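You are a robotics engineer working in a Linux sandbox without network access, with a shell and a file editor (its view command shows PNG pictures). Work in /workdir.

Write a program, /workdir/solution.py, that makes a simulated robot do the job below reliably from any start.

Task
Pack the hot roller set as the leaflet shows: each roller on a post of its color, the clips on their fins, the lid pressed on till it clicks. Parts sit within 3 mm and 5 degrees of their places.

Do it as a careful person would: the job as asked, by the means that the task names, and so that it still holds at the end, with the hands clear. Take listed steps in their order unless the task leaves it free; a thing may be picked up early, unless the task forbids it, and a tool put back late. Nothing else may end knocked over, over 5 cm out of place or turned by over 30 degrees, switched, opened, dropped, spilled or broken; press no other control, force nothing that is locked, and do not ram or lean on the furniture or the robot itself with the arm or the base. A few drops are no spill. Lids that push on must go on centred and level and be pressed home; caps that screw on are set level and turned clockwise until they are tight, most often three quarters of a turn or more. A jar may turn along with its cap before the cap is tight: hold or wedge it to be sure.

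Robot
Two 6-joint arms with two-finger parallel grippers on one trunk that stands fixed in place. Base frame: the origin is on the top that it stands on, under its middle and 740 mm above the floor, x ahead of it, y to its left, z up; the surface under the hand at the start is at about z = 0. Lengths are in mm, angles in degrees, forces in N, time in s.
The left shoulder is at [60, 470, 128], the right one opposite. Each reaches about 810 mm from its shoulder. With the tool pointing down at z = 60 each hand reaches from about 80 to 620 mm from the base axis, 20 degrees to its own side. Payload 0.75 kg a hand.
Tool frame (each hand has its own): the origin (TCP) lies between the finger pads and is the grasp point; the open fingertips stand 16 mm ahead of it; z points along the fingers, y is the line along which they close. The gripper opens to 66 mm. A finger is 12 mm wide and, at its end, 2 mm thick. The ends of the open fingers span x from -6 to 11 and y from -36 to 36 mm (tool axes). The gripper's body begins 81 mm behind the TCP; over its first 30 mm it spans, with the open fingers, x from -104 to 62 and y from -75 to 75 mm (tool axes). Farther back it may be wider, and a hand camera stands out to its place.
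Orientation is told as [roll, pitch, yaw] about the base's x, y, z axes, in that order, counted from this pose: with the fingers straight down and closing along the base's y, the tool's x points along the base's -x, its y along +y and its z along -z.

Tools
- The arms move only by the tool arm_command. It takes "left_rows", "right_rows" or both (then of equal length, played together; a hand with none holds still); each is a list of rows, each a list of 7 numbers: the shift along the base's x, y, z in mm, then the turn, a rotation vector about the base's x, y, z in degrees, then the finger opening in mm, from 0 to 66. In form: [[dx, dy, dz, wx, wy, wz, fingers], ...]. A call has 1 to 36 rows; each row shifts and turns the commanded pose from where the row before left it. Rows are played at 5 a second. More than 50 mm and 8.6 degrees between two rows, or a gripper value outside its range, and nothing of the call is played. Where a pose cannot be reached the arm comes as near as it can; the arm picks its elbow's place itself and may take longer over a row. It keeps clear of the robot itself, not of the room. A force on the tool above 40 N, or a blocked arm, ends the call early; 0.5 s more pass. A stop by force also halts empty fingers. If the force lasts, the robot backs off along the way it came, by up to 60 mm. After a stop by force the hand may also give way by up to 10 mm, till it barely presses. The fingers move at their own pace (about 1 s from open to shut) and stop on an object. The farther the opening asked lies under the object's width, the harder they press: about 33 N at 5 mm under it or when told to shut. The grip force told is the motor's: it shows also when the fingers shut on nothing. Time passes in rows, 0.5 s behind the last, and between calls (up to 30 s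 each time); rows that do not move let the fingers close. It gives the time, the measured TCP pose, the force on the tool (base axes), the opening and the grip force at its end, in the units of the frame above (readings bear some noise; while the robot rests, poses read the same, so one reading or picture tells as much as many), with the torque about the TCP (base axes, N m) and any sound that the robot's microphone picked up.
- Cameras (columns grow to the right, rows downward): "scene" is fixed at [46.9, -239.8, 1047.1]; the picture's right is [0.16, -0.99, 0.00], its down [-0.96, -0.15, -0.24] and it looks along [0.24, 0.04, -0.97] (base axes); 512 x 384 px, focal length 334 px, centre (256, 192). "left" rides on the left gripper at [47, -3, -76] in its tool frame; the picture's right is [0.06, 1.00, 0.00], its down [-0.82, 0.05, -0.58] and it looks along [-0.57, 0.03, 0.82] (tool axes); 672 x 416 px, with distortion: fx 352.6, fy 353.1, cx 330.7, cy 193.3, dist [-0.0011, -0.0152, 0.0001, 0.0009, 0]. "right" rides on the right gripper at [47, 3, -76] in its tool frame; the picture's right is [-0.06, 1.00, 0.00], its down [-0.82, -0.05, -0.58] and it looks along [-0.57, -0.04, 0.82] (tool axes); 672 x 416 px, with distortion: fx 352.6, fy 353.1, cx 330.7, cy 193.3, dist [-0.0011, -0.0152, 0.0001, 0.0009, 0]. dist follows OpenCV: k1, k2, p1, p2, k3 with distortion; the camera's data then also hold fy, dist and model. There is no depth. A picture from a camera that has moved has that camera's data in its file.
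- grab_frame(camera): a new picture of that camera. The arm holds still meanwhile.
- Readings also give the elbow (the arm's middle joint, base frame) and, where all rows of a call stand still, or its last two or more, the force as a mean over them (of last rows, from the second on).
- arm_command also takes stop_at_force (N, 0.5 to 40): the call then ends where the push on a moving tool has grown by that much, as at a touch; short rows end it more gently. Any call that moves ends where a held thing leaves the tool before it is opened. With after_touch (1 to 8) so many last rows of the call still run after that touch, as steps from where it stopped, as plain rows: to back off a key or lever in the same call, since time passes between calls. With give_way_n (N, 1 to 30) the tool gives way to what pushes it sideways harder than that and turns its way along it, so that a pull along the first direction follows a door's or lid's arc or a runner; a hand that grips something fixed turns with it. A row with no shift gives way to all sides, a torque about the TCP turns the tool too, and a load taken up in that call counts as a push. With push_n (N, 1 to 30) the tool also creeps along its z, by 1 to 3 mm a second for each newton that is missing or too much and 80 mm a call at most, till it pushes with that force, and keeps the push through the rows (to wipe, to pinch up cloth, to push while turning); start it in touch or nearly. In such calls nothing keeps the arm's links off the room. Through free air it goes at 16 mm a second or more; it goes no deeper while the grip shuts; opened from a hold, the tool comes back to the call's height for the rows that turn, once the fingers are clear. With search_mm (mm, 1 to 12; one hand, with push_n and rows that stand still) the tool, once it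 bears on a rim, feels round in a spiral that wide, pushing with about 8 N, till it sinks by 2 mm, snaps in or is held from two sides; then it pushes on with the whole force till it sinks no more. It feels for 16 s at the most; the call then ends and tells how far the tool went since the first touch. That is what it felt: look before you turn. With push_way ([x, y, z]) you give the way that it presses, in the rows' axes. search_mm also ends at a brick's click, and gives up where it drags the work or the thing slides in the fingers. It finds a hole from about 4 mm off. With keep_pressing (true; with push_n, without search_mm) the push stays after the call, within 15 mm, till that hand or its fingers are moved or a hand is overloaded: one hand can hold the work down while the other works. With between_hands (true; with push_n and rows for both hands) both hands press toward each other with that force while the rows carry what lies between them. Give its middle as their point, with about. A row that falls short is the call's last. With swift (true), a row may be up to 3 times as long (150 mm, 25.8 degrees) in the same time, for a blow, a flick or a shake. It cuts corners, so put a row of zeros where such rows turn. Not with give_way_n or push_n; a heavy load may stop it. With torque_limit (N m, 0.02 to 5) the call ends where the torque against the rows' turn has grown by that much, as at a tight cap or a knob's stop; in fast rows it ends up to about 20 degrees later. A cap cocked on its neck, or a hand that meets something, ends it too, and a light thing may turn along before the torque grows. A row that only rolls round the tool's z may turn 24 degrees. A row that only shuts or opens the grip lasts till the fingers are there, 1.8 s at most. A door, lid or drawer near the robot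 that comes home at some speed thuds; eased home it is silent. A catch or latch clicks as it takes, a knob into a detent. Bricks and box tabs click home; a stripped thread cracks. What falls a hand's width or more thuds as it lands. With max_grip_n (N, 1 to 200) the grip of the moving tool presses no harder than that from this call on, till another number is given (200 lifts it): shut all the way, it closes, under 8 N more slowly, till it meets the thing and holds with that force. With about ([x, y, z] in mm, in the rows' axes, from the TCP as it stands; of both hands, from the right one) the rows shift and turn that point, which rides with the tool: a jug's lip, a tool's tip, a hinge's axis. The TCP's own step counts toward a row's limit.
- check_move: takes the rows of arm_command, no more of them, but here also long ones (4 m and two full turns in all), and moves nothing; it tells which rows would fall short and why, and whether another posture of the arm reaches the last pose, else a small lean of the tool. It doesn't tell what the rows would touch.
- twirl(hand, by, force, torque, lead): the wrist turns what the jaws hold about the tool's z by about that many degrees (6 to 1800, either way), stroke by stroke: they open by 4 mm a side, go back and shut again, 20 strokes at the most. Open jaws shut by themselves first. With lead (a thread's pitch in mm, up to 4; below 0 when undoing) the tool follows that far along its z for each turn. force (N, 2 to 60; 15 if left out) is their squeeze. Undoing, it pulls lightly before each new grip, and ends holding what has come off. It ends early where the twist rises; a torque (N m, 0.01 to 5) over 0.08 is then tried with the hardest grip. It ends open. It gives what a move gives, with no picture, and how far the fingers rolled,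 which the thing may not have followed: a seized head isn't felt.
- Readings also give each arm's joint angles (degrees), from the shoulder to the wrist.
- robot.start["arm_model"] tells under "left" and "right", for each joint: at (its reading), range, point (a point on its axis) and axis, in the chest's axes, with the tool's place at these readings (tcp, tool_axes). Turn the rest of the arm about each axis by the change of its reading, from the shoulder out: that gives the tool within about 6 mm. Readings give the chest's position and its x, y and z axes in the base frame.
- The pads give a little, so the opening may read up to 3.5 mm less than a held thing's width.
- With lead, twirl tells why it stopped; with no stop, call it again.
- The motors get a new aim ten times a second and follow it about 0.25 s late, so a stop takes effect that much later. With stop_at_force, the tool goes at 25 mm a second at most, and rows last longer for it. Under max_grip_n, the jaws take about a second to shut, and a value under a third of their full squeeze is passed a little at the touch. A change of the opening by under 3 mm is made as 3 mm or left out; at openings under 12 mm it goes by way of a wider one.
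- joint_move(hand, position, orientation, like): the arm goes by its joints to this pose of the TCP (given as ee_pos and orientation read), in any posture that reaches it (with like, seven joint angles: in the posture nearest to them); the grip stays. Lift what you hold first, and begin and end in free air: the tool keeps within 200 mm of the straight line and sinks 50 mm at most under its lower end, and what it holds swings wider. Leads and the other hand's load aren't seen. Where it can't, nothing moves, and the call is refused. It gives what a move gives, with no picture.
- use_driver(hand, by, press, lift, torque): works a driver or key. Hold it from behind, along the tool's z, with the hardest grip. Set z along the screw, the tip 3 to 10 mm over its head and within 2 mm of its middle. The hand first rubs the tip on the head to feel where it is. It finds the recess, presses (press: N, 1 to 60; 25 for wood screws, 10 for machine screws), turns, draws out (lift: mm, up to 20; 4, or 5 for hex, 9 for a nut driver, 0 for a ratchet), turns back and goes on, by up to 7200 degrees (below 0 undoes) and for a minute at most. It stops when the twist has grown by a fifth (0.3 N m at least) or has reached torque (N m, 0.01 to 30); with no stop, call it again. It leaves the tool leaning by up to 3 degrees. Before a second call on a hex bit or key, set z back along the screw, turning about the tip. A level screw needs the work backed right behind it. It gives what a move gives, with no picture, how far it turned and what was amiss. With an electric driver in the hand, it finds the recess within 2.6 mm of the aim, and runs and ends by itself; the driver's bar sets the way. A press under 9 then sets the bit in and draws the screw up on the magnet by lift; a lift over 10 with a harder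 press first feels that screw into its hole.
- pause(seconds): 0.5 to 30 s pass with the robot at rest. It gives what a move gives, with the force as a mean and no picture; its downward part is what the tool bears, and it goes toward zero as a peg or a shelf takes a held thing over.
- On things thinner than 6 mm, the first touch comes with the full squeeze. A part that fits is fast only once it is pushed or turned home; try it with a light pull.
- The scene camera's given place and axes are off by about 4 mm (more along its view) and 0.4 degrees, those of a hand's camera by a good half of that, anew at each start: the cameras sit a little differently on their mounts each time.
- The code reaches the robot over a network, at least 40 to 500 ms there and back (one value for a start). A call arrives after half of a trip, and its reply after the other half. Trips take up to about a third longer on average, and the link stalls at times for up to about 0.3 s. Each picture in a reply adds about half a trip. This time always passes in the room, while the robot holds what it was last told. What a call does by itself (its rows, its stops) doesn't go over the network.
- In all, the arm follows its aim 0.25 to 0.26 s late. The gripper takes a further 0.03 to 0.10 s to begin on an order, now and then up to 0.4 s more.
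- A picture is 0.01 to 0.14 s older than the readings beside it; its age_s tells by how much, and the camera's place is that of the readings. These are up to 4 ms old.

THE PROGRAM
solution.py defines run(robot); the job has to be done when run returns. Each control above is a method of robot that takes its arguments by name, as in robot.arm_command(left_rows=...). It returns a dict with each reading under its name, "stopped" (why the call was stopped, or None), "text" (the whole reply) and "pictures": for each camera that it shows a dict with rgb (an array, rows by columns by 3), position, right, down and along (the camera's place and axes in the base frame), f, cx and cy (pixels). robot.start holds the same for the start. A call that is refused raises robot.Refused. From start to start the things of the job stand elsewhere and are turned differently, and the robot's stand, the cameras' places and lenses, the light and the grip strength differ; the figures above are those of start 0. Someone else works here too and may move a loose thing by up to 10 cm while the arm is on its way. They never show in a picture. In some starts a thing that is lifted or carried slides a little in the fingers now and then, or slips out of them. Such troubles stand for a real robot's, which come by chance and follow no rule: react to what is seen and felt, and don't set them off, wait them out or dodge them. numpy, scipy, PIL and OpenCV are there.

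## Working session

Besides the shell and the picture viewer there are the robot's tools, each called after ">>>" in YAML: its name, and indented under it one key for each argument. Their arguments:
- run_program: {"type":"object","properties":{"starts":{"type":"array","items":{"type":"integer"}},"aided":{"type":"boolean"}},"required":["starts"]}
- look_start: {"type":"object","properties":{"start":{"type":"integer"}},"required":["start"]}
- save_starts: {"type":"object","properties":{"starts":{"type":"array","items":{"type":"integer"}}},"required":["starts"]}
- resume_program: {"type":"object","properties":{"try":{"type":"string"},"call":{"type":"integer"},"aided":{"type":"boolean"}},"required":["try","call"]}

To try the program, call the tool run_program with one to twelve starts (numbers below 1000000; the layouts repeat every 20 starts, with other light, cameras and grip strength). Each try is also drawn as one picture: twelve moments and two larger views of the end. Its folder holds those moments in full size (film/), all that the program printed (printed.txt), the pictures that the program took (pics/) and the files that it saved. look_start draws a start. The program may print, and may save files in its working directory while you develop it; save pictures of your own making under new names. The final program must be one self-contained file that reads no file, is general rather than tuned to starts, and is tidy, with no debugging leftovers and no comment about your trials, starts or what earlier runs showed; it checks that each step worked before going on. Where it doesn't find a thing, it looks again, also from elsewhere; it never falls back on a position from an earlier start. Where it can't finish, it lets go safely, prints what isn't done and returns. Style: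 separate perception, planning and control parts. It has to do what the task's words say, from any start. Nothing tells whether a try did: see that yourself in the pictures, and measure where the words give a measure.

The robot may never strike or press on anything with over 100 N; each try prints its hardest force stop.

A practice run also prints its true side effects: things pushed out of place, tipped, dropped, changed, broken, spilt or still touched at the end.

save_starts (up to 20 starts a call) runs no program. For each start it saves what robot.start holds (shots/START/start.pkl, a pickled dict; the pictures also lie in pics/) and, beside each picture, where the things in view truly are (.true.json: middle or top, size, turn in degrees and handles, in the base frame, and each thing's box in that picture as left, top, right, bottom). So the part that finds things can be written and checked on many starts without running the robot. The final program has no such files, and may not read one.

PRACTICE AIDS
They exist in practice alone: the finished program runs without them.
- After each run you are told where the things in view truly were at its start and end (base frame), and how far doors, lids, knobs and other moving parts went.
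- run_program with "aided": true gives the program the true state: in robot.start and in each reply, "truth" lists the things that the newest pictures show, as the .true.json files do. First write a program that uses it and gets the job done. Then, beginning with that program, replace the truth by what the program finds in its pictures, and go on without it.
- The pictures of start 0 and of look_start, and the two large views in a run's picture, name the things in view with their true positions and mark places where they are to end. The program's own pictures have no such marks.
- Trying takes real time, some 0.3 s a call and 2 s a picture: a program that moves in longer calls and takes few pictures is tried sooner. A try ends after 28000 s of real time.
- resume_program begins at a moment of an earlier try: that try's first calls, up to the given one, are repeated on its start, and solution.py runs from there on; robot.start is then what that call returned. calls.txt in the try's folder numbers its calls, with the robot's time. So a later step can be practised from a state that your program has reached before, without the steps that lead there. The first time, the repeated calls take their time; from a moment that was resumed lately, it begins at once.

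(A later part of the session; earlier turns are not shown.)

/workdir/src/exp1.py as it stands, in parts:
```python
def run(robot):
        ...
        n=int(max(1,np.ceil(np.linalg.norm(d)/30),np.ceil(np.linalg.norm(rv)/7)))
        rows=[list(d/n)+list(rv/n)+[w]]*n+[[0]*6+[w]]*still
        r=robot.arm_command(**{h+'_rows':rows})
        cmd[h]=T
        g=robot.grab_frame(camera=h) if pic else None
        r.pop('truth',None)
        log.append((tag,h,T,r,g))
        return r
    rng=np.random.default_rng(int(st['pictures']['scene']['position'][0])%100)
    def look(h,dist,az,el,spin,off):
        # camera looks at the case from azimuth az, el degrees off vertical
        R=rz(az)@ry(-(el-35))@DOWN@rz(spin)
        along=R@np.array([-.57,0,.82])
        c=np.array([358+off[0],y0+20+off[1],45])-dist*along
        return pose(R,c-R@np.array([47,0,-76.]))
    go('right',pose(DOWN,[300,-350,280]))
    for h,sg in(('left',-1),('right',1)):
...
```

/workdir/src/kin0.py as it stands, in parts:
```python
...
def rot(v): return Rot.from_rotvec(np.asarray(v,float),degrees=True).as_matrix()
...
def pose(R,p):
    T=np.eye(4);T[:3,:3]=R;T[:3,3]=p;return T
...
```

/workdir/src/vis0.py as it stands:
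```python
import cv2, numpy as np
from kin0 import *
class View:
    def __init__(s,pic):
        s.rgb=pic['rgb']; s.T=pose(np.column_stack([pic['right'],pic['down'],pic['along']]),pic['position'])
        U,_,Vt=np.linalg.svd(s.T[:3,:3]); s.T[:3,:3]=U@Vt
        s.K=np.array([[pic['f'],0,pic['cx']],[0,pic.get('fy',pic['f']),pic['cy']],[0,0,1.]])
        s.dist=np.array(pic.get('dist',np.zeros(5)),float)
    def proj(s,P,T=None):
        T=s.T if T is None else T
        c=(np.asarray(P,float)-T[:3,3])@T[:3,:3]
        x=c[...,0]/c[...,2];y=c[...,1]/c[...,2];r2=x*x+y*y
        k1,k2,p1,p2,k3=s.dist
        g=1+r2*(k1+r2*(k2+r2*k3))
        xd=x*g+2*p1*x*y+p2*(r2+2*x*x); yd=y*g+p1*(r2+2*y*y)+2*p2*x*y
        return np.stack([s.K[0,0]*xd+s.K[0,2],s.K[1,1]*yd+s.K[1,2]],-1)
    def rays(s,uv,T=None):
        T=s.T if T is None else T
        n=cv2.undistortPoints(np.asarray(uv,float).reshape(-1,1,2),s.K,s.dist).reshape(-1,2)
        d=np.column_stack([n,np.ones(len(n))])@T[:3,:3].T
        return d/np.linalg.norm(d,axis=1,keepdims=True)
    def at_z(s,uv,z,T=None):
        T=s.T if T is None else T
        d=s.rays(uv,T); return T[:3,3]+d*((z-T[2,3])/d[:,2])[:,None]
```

View /tmp/a.png

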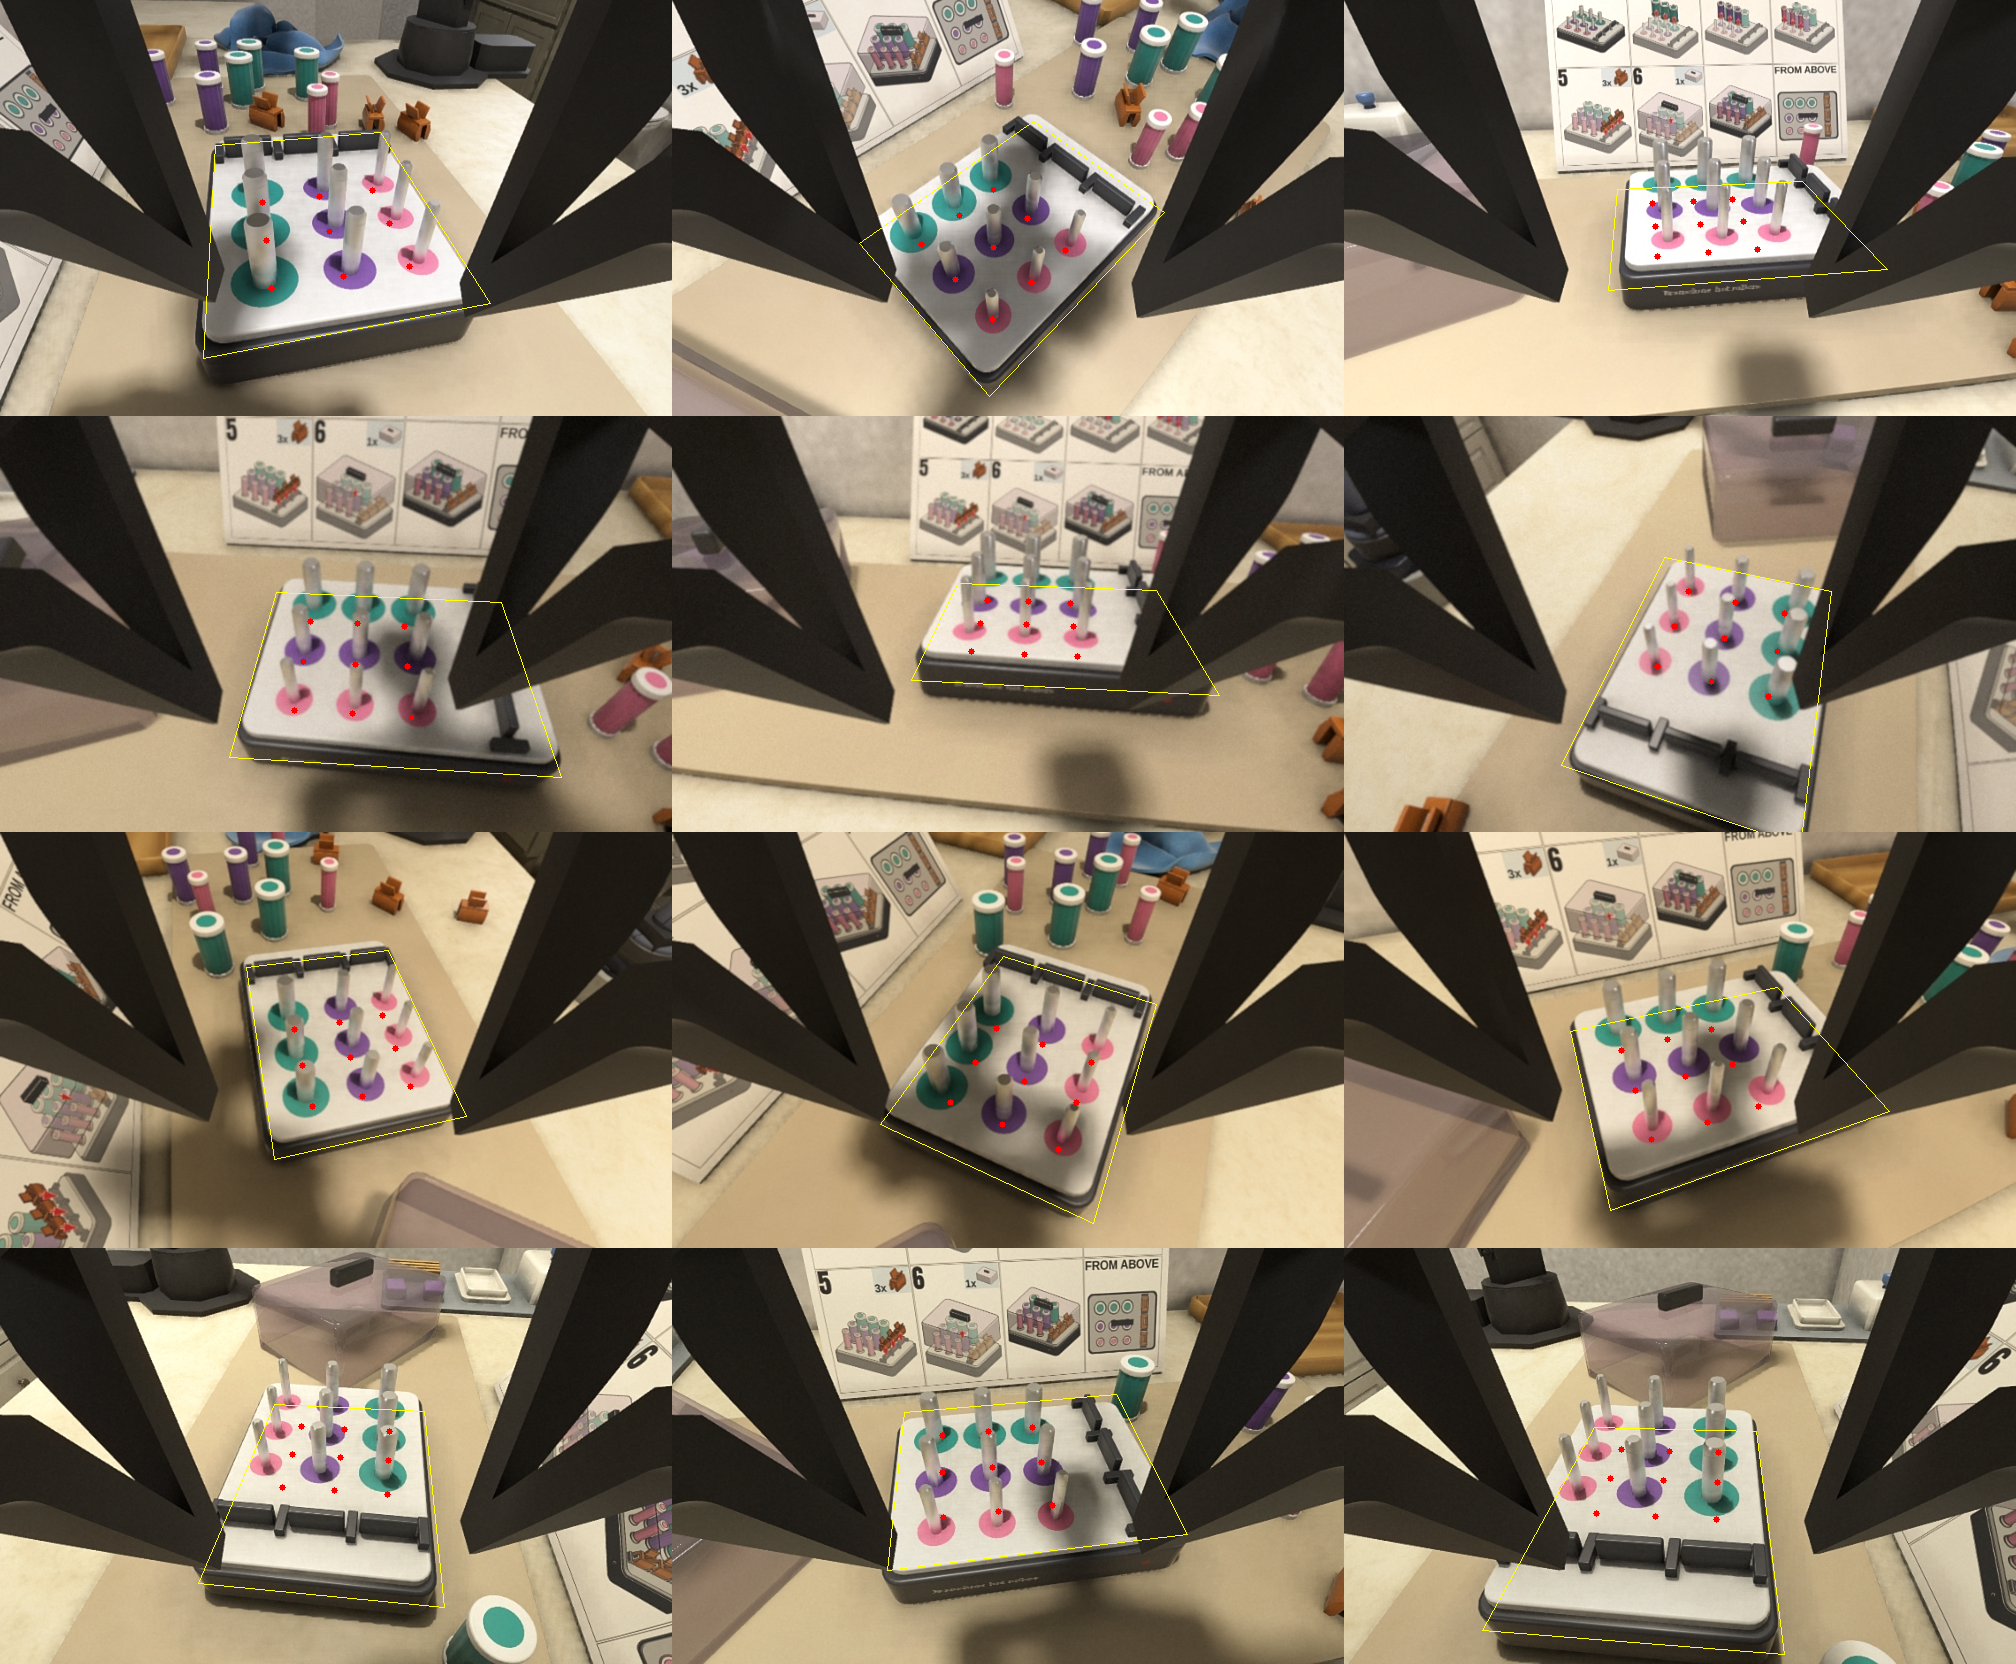

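```bash
cd /workdir; python3 - <<'E'
import sys,json; sys.path.insert(0,'/workdir/src')
from vis0 import *
tiles=[]
for s in range(20):
    d=pickle.load(open(f'shots/{s}/start.pkl','rb'))
    for c in('right','left','scene'):
        im=d['pictures'][c]['rgb'].astype(np.float32)
        im=cv2.GaussianBlur(im,(0,0),0.8)
        L=np.log(im+6); a=L[...,0]-L[...,1]; b=L[...,2]-(L[...,0]+L[...,1])/2
        m=im.max(2)>45
        H,_,_=np.histogram2d(b[m],a[m],bins=[150,150],range=[[-1.6,1.4],[-1.8,1.2]])
        t=(np.log1p(H)/np.log(60)*255).clip(0,255).astype(np.uint8)[::-1]
        t=cv2.cvtColor(t,cv2.COLOR_GRAY2BGR); t[70,:,2]=255;t[:,90,2]=255; t[0]=t[:,0]=(0,255,0)
        cv2.putText(t,f'{s}{c[0]}',(3,14),0,.45,(0,255,255))
        tiles.append(t)
cv2.imwrite('/tmp/a.png',np.vstack([np.hstack(tiles[i:i+12]) for i in range(0,60,12)]))
E
```

```text
(no output)
```

View /tmp/a.png

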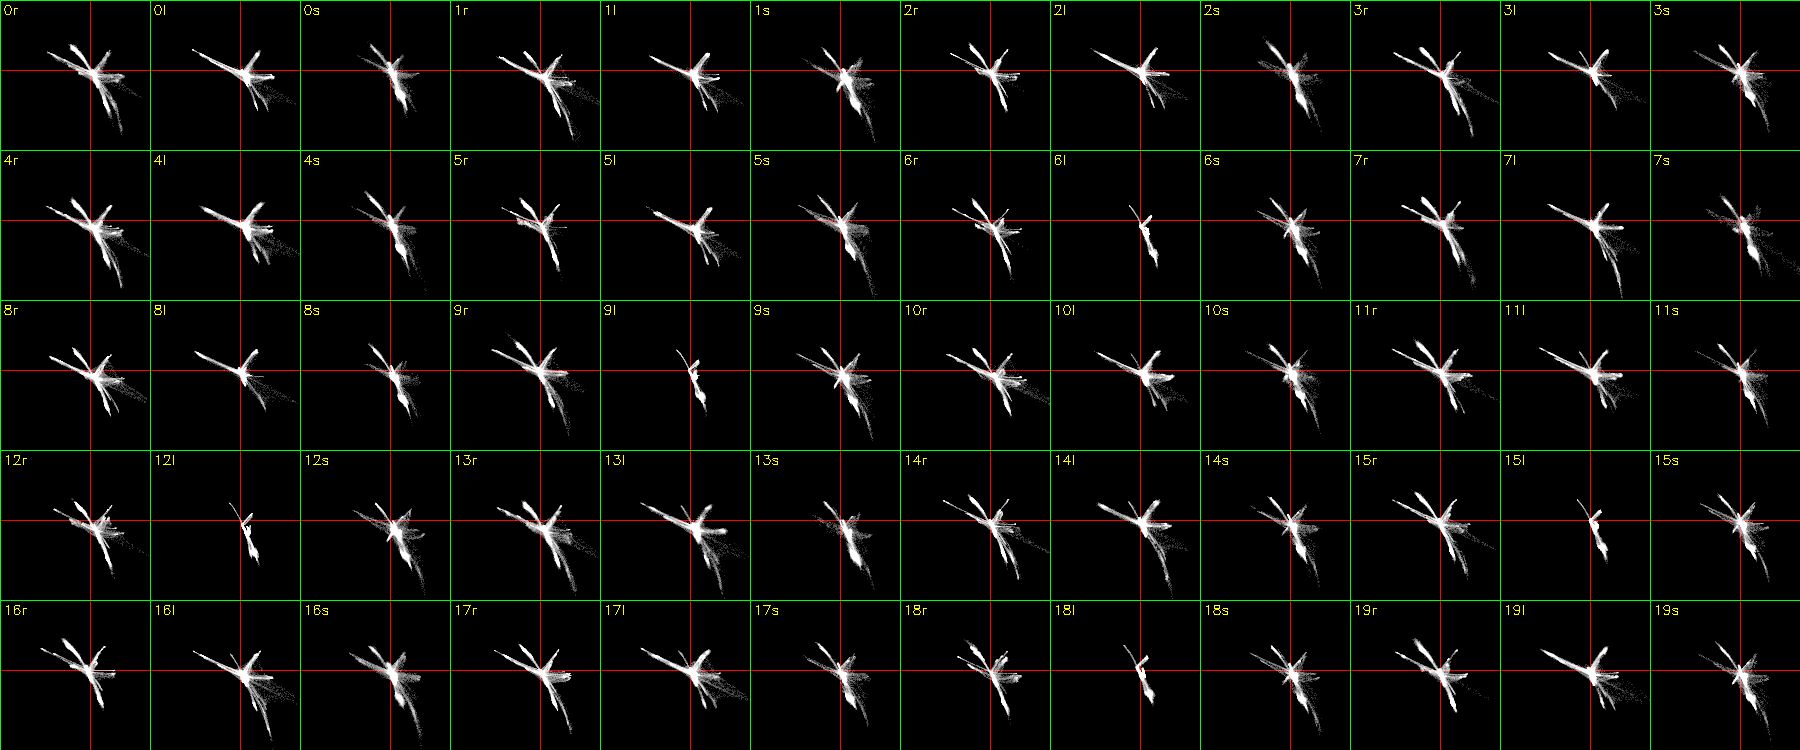

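```bash
cd /workdir; cat > src/fit0.py <<'E'
from vis0 import *
from scipy.spatial import ConvexHull
from scipy.optimize import least_squares
PAL={'teal':(40,135,120),'purple':(105,62,140),'pink':(205,95,125),'orange':(160,80,25),'white':(215,205,195),
     'dark':(55,52,50),'steel':(160,150,140),'ground':(185,160,125)}
LOOKS=list(PAL)
class Solid:
    def __init__(s,pts,look):
        s.pts=np.array(pts,float); s.look=LOOKS.index(look)
        s.planes=np.unique(ConvexHull(s.pts).equations.round(5),axis=0)
def prism(xy,z0,z1): return np.vstack([np.column_stack([xy,np.full(len(xy),z)]) for z in(z0,z1)])
def circle(x,y,r,n=32):
    a=np.arange(n)*2*np.pi/n; return np.column_stack([x+r*np.cos(a),y+r*np.sin(a)])
def rect(x,y,a,b): return np.array([[x+i*a/2,y+j*b/2] for i in(-1,1) for j in(-1,1)])
def rrect(a,b,r,n=5):
    out=[]
    for k,(i,j) in enumerate(((1,1),(-1,1),(-1,-1),(1,-1))):
        t=(k+np.linspace(0,1,n))*np.pi/2
        out.append(np.column_stack([i*(a/2-r)+r*np.cos(t),j*(b/2-r)+r*np.sin(t)]))
    return np.vstack(out)
def trace(o,d,solids):
    best=np.full(len(d),np.inf); who=np.full(len(d),-1)
    for k,s in enumerate(solids):
        nd=d@s.planes[:,:3].T; no=s.planes[:,:3]@o+s.planes[:,3]
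        t=-no/np.where(abs(nd)<1e-9,1e-9,nd)
        tin=np.where(nd<0,t,-np.inf).max(1); tout=np.where(nd>=0,t,np.inf).min(1)
        h=(tin<tout)&(tin>0)&(tin<best); best[h]=tin[h]; who[h]=k
    return who,best
def outline(v,T,solids,step=3):
    S=[]
    for k,s in enumerate(solids):
        c=(s.pts-T[:3,3])@T[:3,:3]
        if c[:,2].min()<20: continue
        uv=v.proj(s.pts,T); idx=cv2.convexHull(uv.astype(np.float32),returnPoints=False,clockwise=False).ravel()
        a=idx;b=np.roll(idx,-1); seg=uv[b]-uv[a]; ln=np.linalg.norm(seg,axis=1); cum=np.r_[0,np.cumsum(ln)]
        t=np.arange(step/2,cum[-1],step); i=np.searchsorted(cum,t)-1; f=(t-cum[i])/ln[i]
        n=np.column_stack([seg[i,1],-seg[i,0]])/ln[i,None]
        S.append(np.column_stack([np.full(len(i),k),a[i],b[i],f,n]))
    S=np.vstack(S); return S
def pts_of(S,solids):
    off=np.r_[0,np.cumsum([len(s.pts) for s in solids])]; allp=np.vstack([s.pts for s in solids])
    k=S[:,0].astype(int); return allp[off[k]+S[:,1].astype(int)]*(1-S[:,3:4])+allp[off[k]+S[:,2].astype(int)]*S[:,3:4]
def contrast(a,b):
    A,B=np.array(PAL[a],float),np.array(PAL[b],float); col=('teal','purple','pink','orange')
    if a==b: return None
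    if a in col or b in col:
        if 'dark' in(a,b): w=A-B
        elif b in col and a not in col: w=-(B-A*(A@B)/(A@A))
        elif a in col and b not in col: w=A-B*(A@B)/(B@B)
        else: w=A/np.linalg.norm(A)-B/np.linalg.norm(B)
    elif 'dark' in(a,b): w=A-B
    elif {a,b}=={'white','ground'}: w=(A/np.linalg.norm(A)-B/np.linalg.norm(B))
    else: return None
    return w/np.linalg.norm(w)
W=np.array([[contrast(a,b) if contrast(a,b) is not None else np.zeros(3) for b in LOOKS] for a in LOOKS])
def measure(v,T,solids,R,mask=None,step=3):
    if not hasattr(v,'sm'): v.sm=cv2.GaussianBlur(v.rgb.astype(np.float32),(0,0),0.8)
    S=outline(v,T,solids,step); P=pts_of(S,solids); uv=v.proj(P,T); n=S[:,4:6]
    H,Wd=v.rgb.shape[:2]; ok=(uv>4).all(1)&(uv<[Wd-5,H-5]).all(1)
    S,P,uv,n=S[ok],P[ok],uv[ok],n[ok]
    looks=np.array([s.look for s in solids]+[LOOKS.index('ground')])
    wi,_=trace(T[:3,3],v.rays(uv-0.7*n,T),solids); wo,to=trace(T[:3,3],v.rays(uv+1.5*n,T),solids)
    w=W[looks[S[:,0].astype(int)],looks[wo]]
    ok=(wi==S[:,0])&(abs(w).sum(1)>0)&(to>np.linalg.norm(P-T[:3,3],axis=1)-6)
    if mask is not None: ok&=~mask[uv[:,1].astype(int),uv[:,0].astype(int)]
    S,P,uv,n,w=S[ok],P[ok],uv[ok],n[ok],w[ok]
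    t=np.arange(-R-1,R+1.01,.5); g=(uv[:,None]+t[None,:,None]*n[:,None]).astype(np.float32)
    prof=cv2.remap(v.sm,g[...,0],g[...,1],cv2.INTER_LINEAR,borderMode=cv2.BORDER_REPLICATE)
    f=np.einsum('ntc,nc->nt',prof,w); r=(f[:,:-2]-f[:,2:]); tt=t[1:-1]
    sc=r*np.exp(-0.5*(tt/(R*1.0))**2)
    i=sc[:,1:-1].argmax(1)+1; k=np.arange(len(i))
    y0,y1,y2=r[k,i-1],r[k,i],r[k,i+1]; den=y0-2*y1+y2
    off=tt[i]+np.clip(0.25*(y0-y2)/np.minimum(den,-1e-6),-.5,.5)
    ok=(y1>2.5)&(i>1)&(i<len(tt)-2)
    return S[ok],(uv+off[:,None]*n)[ok],y1[ok]
def finger_mask(v):
    m=(cv2.GaussianBlur(v.rgb,(0,0),2).max(2)<0).astype(np.uint8)
    for poly in([[672,416],[520,416],[440,150],[445,105],[672,175]],[[0,416],[130,416],[230,150],[222,105],[0,170]]):
        cv2.fillPoly(m,[np.array(poly)],1)
    return cv2.dilate(m,np.ones((15,15)))>0
def move(T,x): return T@pose(rot(x[:3]),x[3:6])
E
cat > /tmp/c1.py <<'E'
import sys; sys.path.insert(0,'/workdir/src')
from fit0 import *
np.set_printoptions(precision=2,suppress=True,linewidth=220)
p0=dict(xa=47,xb=0,xc=-47,ya=-14,yb=28,yc=70,ra=19,rb=16,rc=13)
def build(p,full=False):
    so=[]
    for x,r,c,pr in((p['xa'],p['ra'],'teal',7),(p['xb'],p['rb'],'purple',5.5),(p['xc'],p['rc'],'pink',4.5)):
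        for y in(p['ya'],p['yb'],p['yc']):
            so+=[Solid(prism(circle(x,y,r),45,45.2),c),Solid(prism(circle(x,y,pr+1,12),45,96),'steel')]
    so.append(Solid(prism(rect(0,30,150,140),40,45),'white'))
    return so
views=[]
for run,y0 in(('005_start3',-30),('005_start5',20)):
  log=pickle.load(open(f'/workdir/runs/{run}/log.pkl','rb'))
  for l in [l for l in log[1:] if l[0]=='cal']:
    v=View(l[4]['pictures'][l[1]]); v.y0=y0; v.l=l; v.run=run; v.C=v.T.copy(); v.C[:3,3]-=[358,y0,0]; v.mask=finger_mask(v); views.append(v)
so=build(p0)
for v in views:
    L=np.log(cv2.GaussianBlur(v.rgb.astype(np.float32),(0,0),1)+6); a=L[...,0]-L[...,1]-.08; b=L[...,2]-(L[...,0]+L[...,1])/2+.12
    M=[a<-.35,(a>.15)&(b>.25),(a>.25)&(abs(b)<.2)]
    sc=np.zeros((81,81)); 
    for k in range(9):
        pts=so[2*k].pts[:32]; c=pts.mean(0); uv=v.proj(c+(pts-c)*.7,v.C).astype(int)
        m=np.pad(M[k//3],300)
        for u in uv: sc+=m[u[1]+260:u[1]+341,u[0]+260:u[0]+341]
    j,i=np.unravel_index(cv2.GaussianBlur(sc,(0,0),2).argmax(),sc.shape)
    v.C=move(v.C,[np.degrees((j-40)/353),-np.degrees((i-40)/353),0,0,0,0])
def fit(views,p,free,R,build):
    so=build(p); ms=[measure(v,v.C,so,R,v.mask) for v in views]
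    n=len(free); N=n+6*len(views); H=np.eye(N)*1e-3; g=np.zeros(N); rs=[]
    sos=[build({**p,k:p[k]+.1}) for k in free]
    for iv,(v,(S,uv,st)) in enumerate(zip(views,ms)):
        P=pts_of(S,so); f=lambda P,T:((v.proj(P,T)-uv)*S[:,4:6]).sum(1); r=f(P,v.C)
        J=np.zeros((len(r),N))
        for k in range(n): J[:,k]=(f(pts_of(S,sos[k]),v.C)-r)/.1
        for k in range(6): J[:,n+6*iv+k]=(f(P,move(v.C,np.eye(6)[k]*.01))-r)/.01
        w=1/(1+(r/max(R/5,.5))**2); H+=J.T@(J*w[:,None]); g+=J.T@(w*r); rs.append(np.median(abs(r))); v.last=(S,uv,r)
        H[n+6*iv:n+6*iv+6,n+6*iv:n+6*iv+6]+=np.eye(6)*.05
    x=-np.linalg.solve(H,g)
    for k,f in enumerate(free): p[f]+=x[k]
    for iv,v in enumerate(views): v.C=move(v.C,x[n+6*iv:n+6*iv+6])
    print(R,np.mean(rs).round(3),np.max(rs).round(2),{k:round(float(p[k]),2) for k in free})
if __name__=='__main__':
  for R,fr in((8,[]),(6,['ra','rb','rc']),(5,['xb','xc','xa','ra','rb','rc']),(4,['xa','xc','ra','rb','rc']),(3,['xa','xc','yb','ra','rb','rc']),(3,['xa','xc','yb','ra','rb','rc'])):
    fit(views,p0,[f for f in fr if f!='xb'],R,build)
  pickle.dump((p0,[v.C for v in views]),open('/tmp/c1.pkl','wb'))
  # rectified deck
  ims=[]
  for v in [views[i] for i in(0,4,28,33,42,52)]:
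    X,Y=np.meshgrid(np.arange(100,-100,-.4),np.arange(125,-125,-.4),indexing='ij')
    g=v.proj(np.stack([X,Y,np.full_like(X,45)],-1),v.C).astype(np.float32)
    im=cv2.remap(v.rgb,g[...,0],g[...,1],cv2.INTER_CUBIC)
    im[::50,:,0]=255; im[:,12::50,0]=255; ims.append(im)
  cv2.imwrite('/tmp/a.png',np.vstack([np.hstack(ims[:3]),np.hstack(ims[3:])])[...,::-1])
E
time python3 /tmp/c1.py
```

```text
8 2.029 3.5 {}
6 1.446 1.8 {'ra': 18.59, 'rb': 15.98, 'rc': 12.99}
5 1.185 1.74 {'xc': -46.68, 'xa': 48.57, 'ra': 18.66, 'rb': 16.0, 'rc': 13.02}
4 0.91 1.72 {'xa': 49.64, 'xc': -46.49, 'ra': 18.77, 'rb': 16.01, 'rc': 13.04}
3 0.739 1.5 {'xa': 50.34, 'xc': -46.37, 'yb': 27.96, 'ra': 18.85, 'rb': 16.02, 'rc': 13.05}
3 0.664 1.4 {'xa': 50.81, 'xc': -46.24, 'yb': 27.94, 'ra': 18.91, 'rb': 16.02, 'rc': 13.05}
real	0m6.084s
user	0m6.947s
sys	0m0.504s
```

View /tmp/a.png

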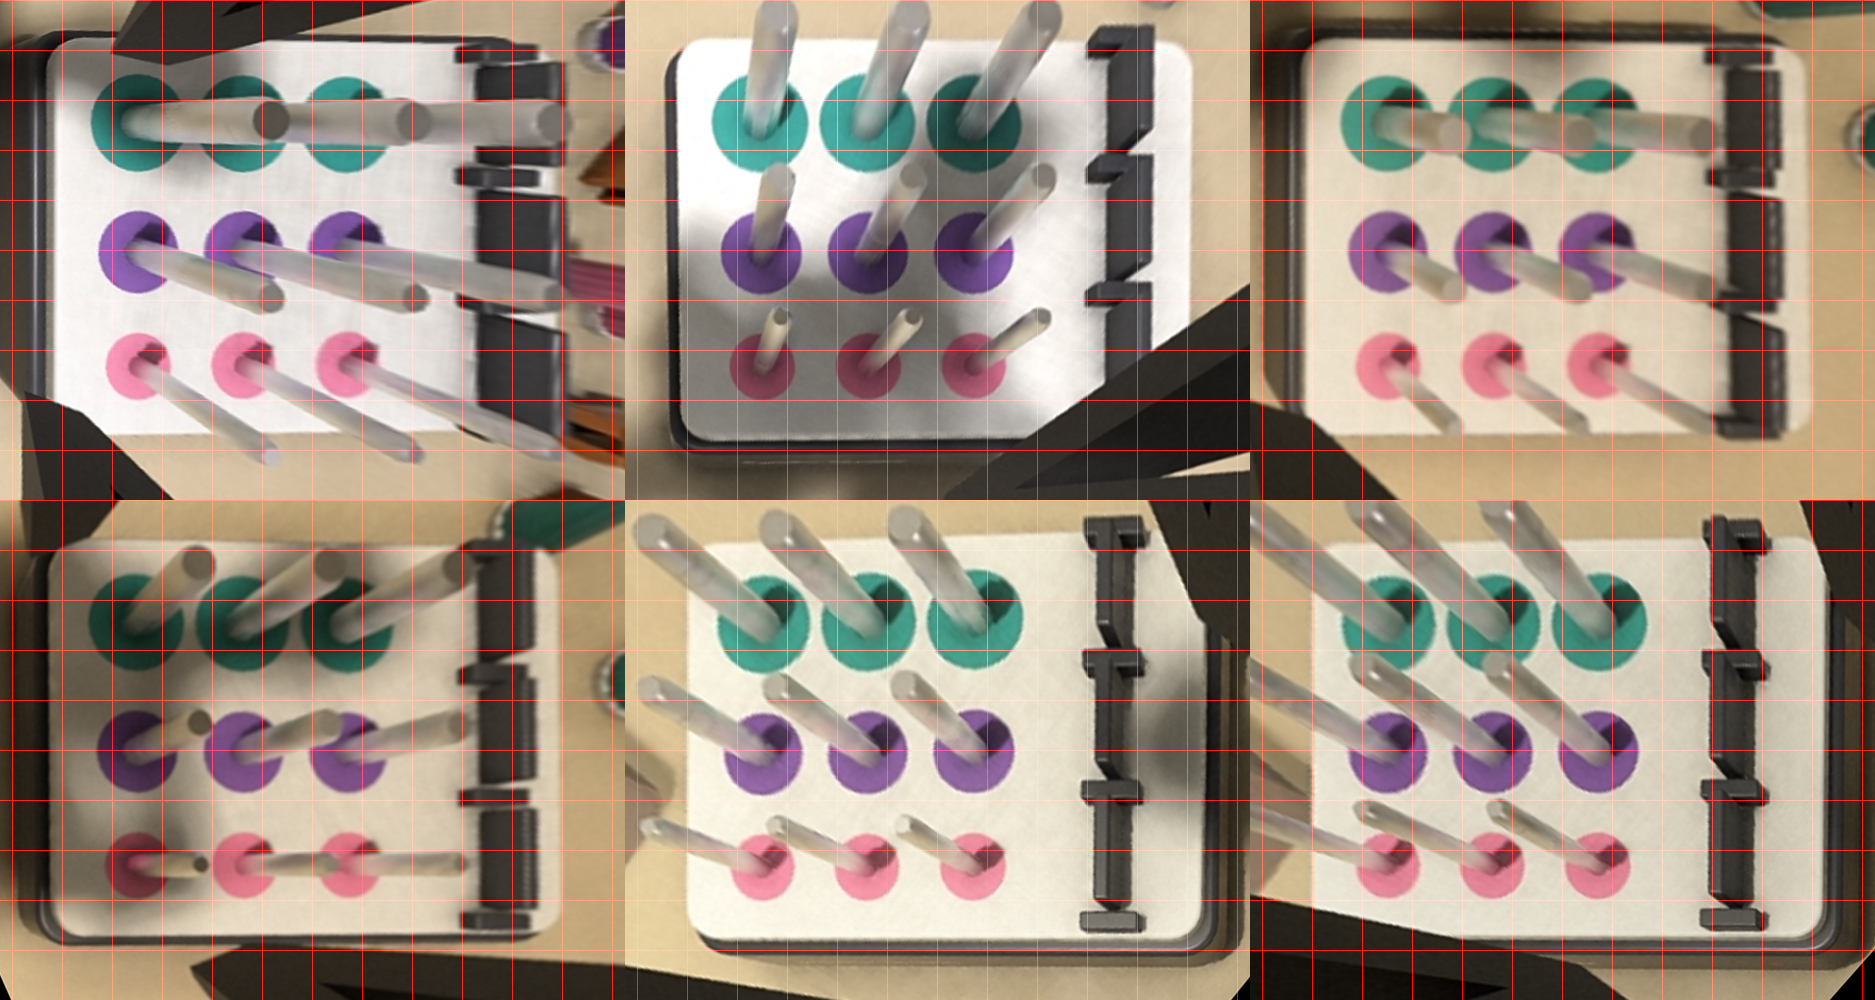

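```bash
cd /workdir; cat > /tmp/c2.py <<'E'
exec(open('/tmp/c1.py').read().split("if __name__")[0])
p,Cs=pickle.load(open('/tmp/c1.pkl','rb'))
for v,C in zip(views,Cs): v.C=C
p=dict(xa=50,xb=-1,xc=-47,y0=28,pa=42,pb=42,pc=42,ra=19,rb=16,rc=13,dw=157,dl=207,dr=12,hb=39,z0=9,bw=165,bl=215,br=15,fy=-72,fp=50,fl=40,ft=6,fh=16,dt=6,dlen=22,dh=7,fx=0)
def build(p):
    so=[]
    for x,r,c,pr,pp in((p['xa'],p['ra'],'teal',7,p['pa']),(p['xb'],p['rb'],'purple',5.5,p['pb']),(p['xc'],p['rc'],'pink',4.5,p['pc'])):
        for y in(p['y0']-pp,p['y0'],p['y0']+pp):
            so+=[Solid(prism(circle(x,y,r),45,45.2),c),Solid(prism(circle(x,y,pr+1,12),45,96),'dummy')]
    so.append(Solid(prism(rrect(p['dw'],p['dl'],p['dr']),p['hb'],45),'white'))
    so.append(Solid(prism(rrect(p['bw'],p['bl'],p['br']),p['z0'],p['hb']),'dark'))
    for i in(-1,0,1): so.append(Solid(prism(rect(p['fx']+i*p['fp'],p['fy'],p['fl'],p['ft']),45,45+p['fh']),'dark'))
    for i in(-1.5,-.5,.5,1.5): so.append(Solid(prism(rect(p['fx']+i*p['fp'],p['fy'],p['dt'],p['dlen']),45,45+p['dh']),'dark'))
    return so
import fit0
fit0.LOOKS.append('dummy'); fit0.W=np.pad(fit0.W,((0,1),(0,1),(0,0)))
fr=[k for k in p if k not in('bl',)]
for R in(7,7,6,6,5,5,4,4,3,3,2.5,2.5,2,2): fit(views,p,fr if R<7 else [],R,build) 
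pickle.dump((p,[v.C for v in views]),open('/tmp/c2.pkl','wb'))
ims=[]
for v in [views[i] for i in(0,4,28,20,42,52)]:
    im=cv2.resize(v.rgb,None,fx=2,fy=2,interpolation=cv2.INTER_CUBIC); so=build(p)
    S=outline(v,v.C,so,2); P=pts_of(S,so); uv=v.proj(P,v.C); wi,_=trace(v.C[:3,3],v.rays(uv-.7*S[:,4:6],v.C),so)
    for u in uv[wi==S[:,0]]: cv2.circle(im,tuple(np.round(u*2+.5).astype(int)),0,(255,255,0),-1)
    c=(v.proj([0,0,55],v.C)*2).astype(int); im=np.pad(im,((300,300),(330,330),(0,0)))[c[1]+30:c[1]+570,c[0]:c[0]+660]
    ims.append(im[::-1,::-1])
cv2.imwrite('/tmp/a.png',np.vstack([np.hstack(ims[:3]),np.hstack(ims[3:])])[...,::-1])
E
time python3 /tmp/c2.py | tail -3
```

```text
2.5 0.264 0.49 {'xa': 45.0, 'xb': -5.7, 'xc': -50.3, 'y0': 27.75, 'pa': 42.63, 'pb': 42.57, 'pc': 42.57, 'ra': 18.82, 'rb': 15.9, 'rc': 12.99, 'dw': 155.37, 'dl': 205.48, 'dr': 11.53, 'hb': 37.95, 'z0': 3.01, 'bw': 164.99, 'br': 12.35, 'fy': -71.2, 'fp': 49.6, 'fl': 38.82, 'ft': 6.95, 'fh': 15.93, 'dt': 6.47, 'dlen': 22.58, 'dh': 6.43, 'fx': -0.21}
2 0.26 0.49 {'xa': 44.98, 'xb': -5.7, 'xc': -50.29, 'y0': 27.74, 'pa': 42.61, 'pb': 42.56, 'pc': 42.55, 'ra': 18.82, 'rb': 15.89, 'rc': 12.98, 'dw': 155.32, 'dl': 205.39, 'dr': 11.48, 'hb': 37.93, 'z0': 3.03, 'bw': 164.95, 'br': 12.38, 'fy': -71.14, 'fp': 49.32, 'fl': 38.49, 'ft': 6.84, 'fh': 16.02, 'dt': 6.65, 'dlen': 22.59, 'dh': 6.49, 'fx': 0.01}
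2 0.257 0.48 {'xa': 44.97, 'xb': -5.7, 'xc': -50.29, 'y0': 27.73, 'pa': 42.61, 'pb': 42.55, 'pc': 42.54, 'ra': 18.81, 'rb': 15.89, 'rc': 12.98, 'dw': 155.29, 'dl': 205.34, 'dr': 11.46, 'hb': 37.93, 'z0': 3.06, 'bw': 164.92, 'br': 12.39, 'fy': -71.08, 'fp': 49.1, 'fl': 38.22, 'ft': 6.7, 'fh': 16.12, 'dt': 6.78, 'dlen': 22.55, 'dh': 6.55, 'fx': 0.16}
real	0m21.262s
user	0m25.755s
sys	0m0.372s
```

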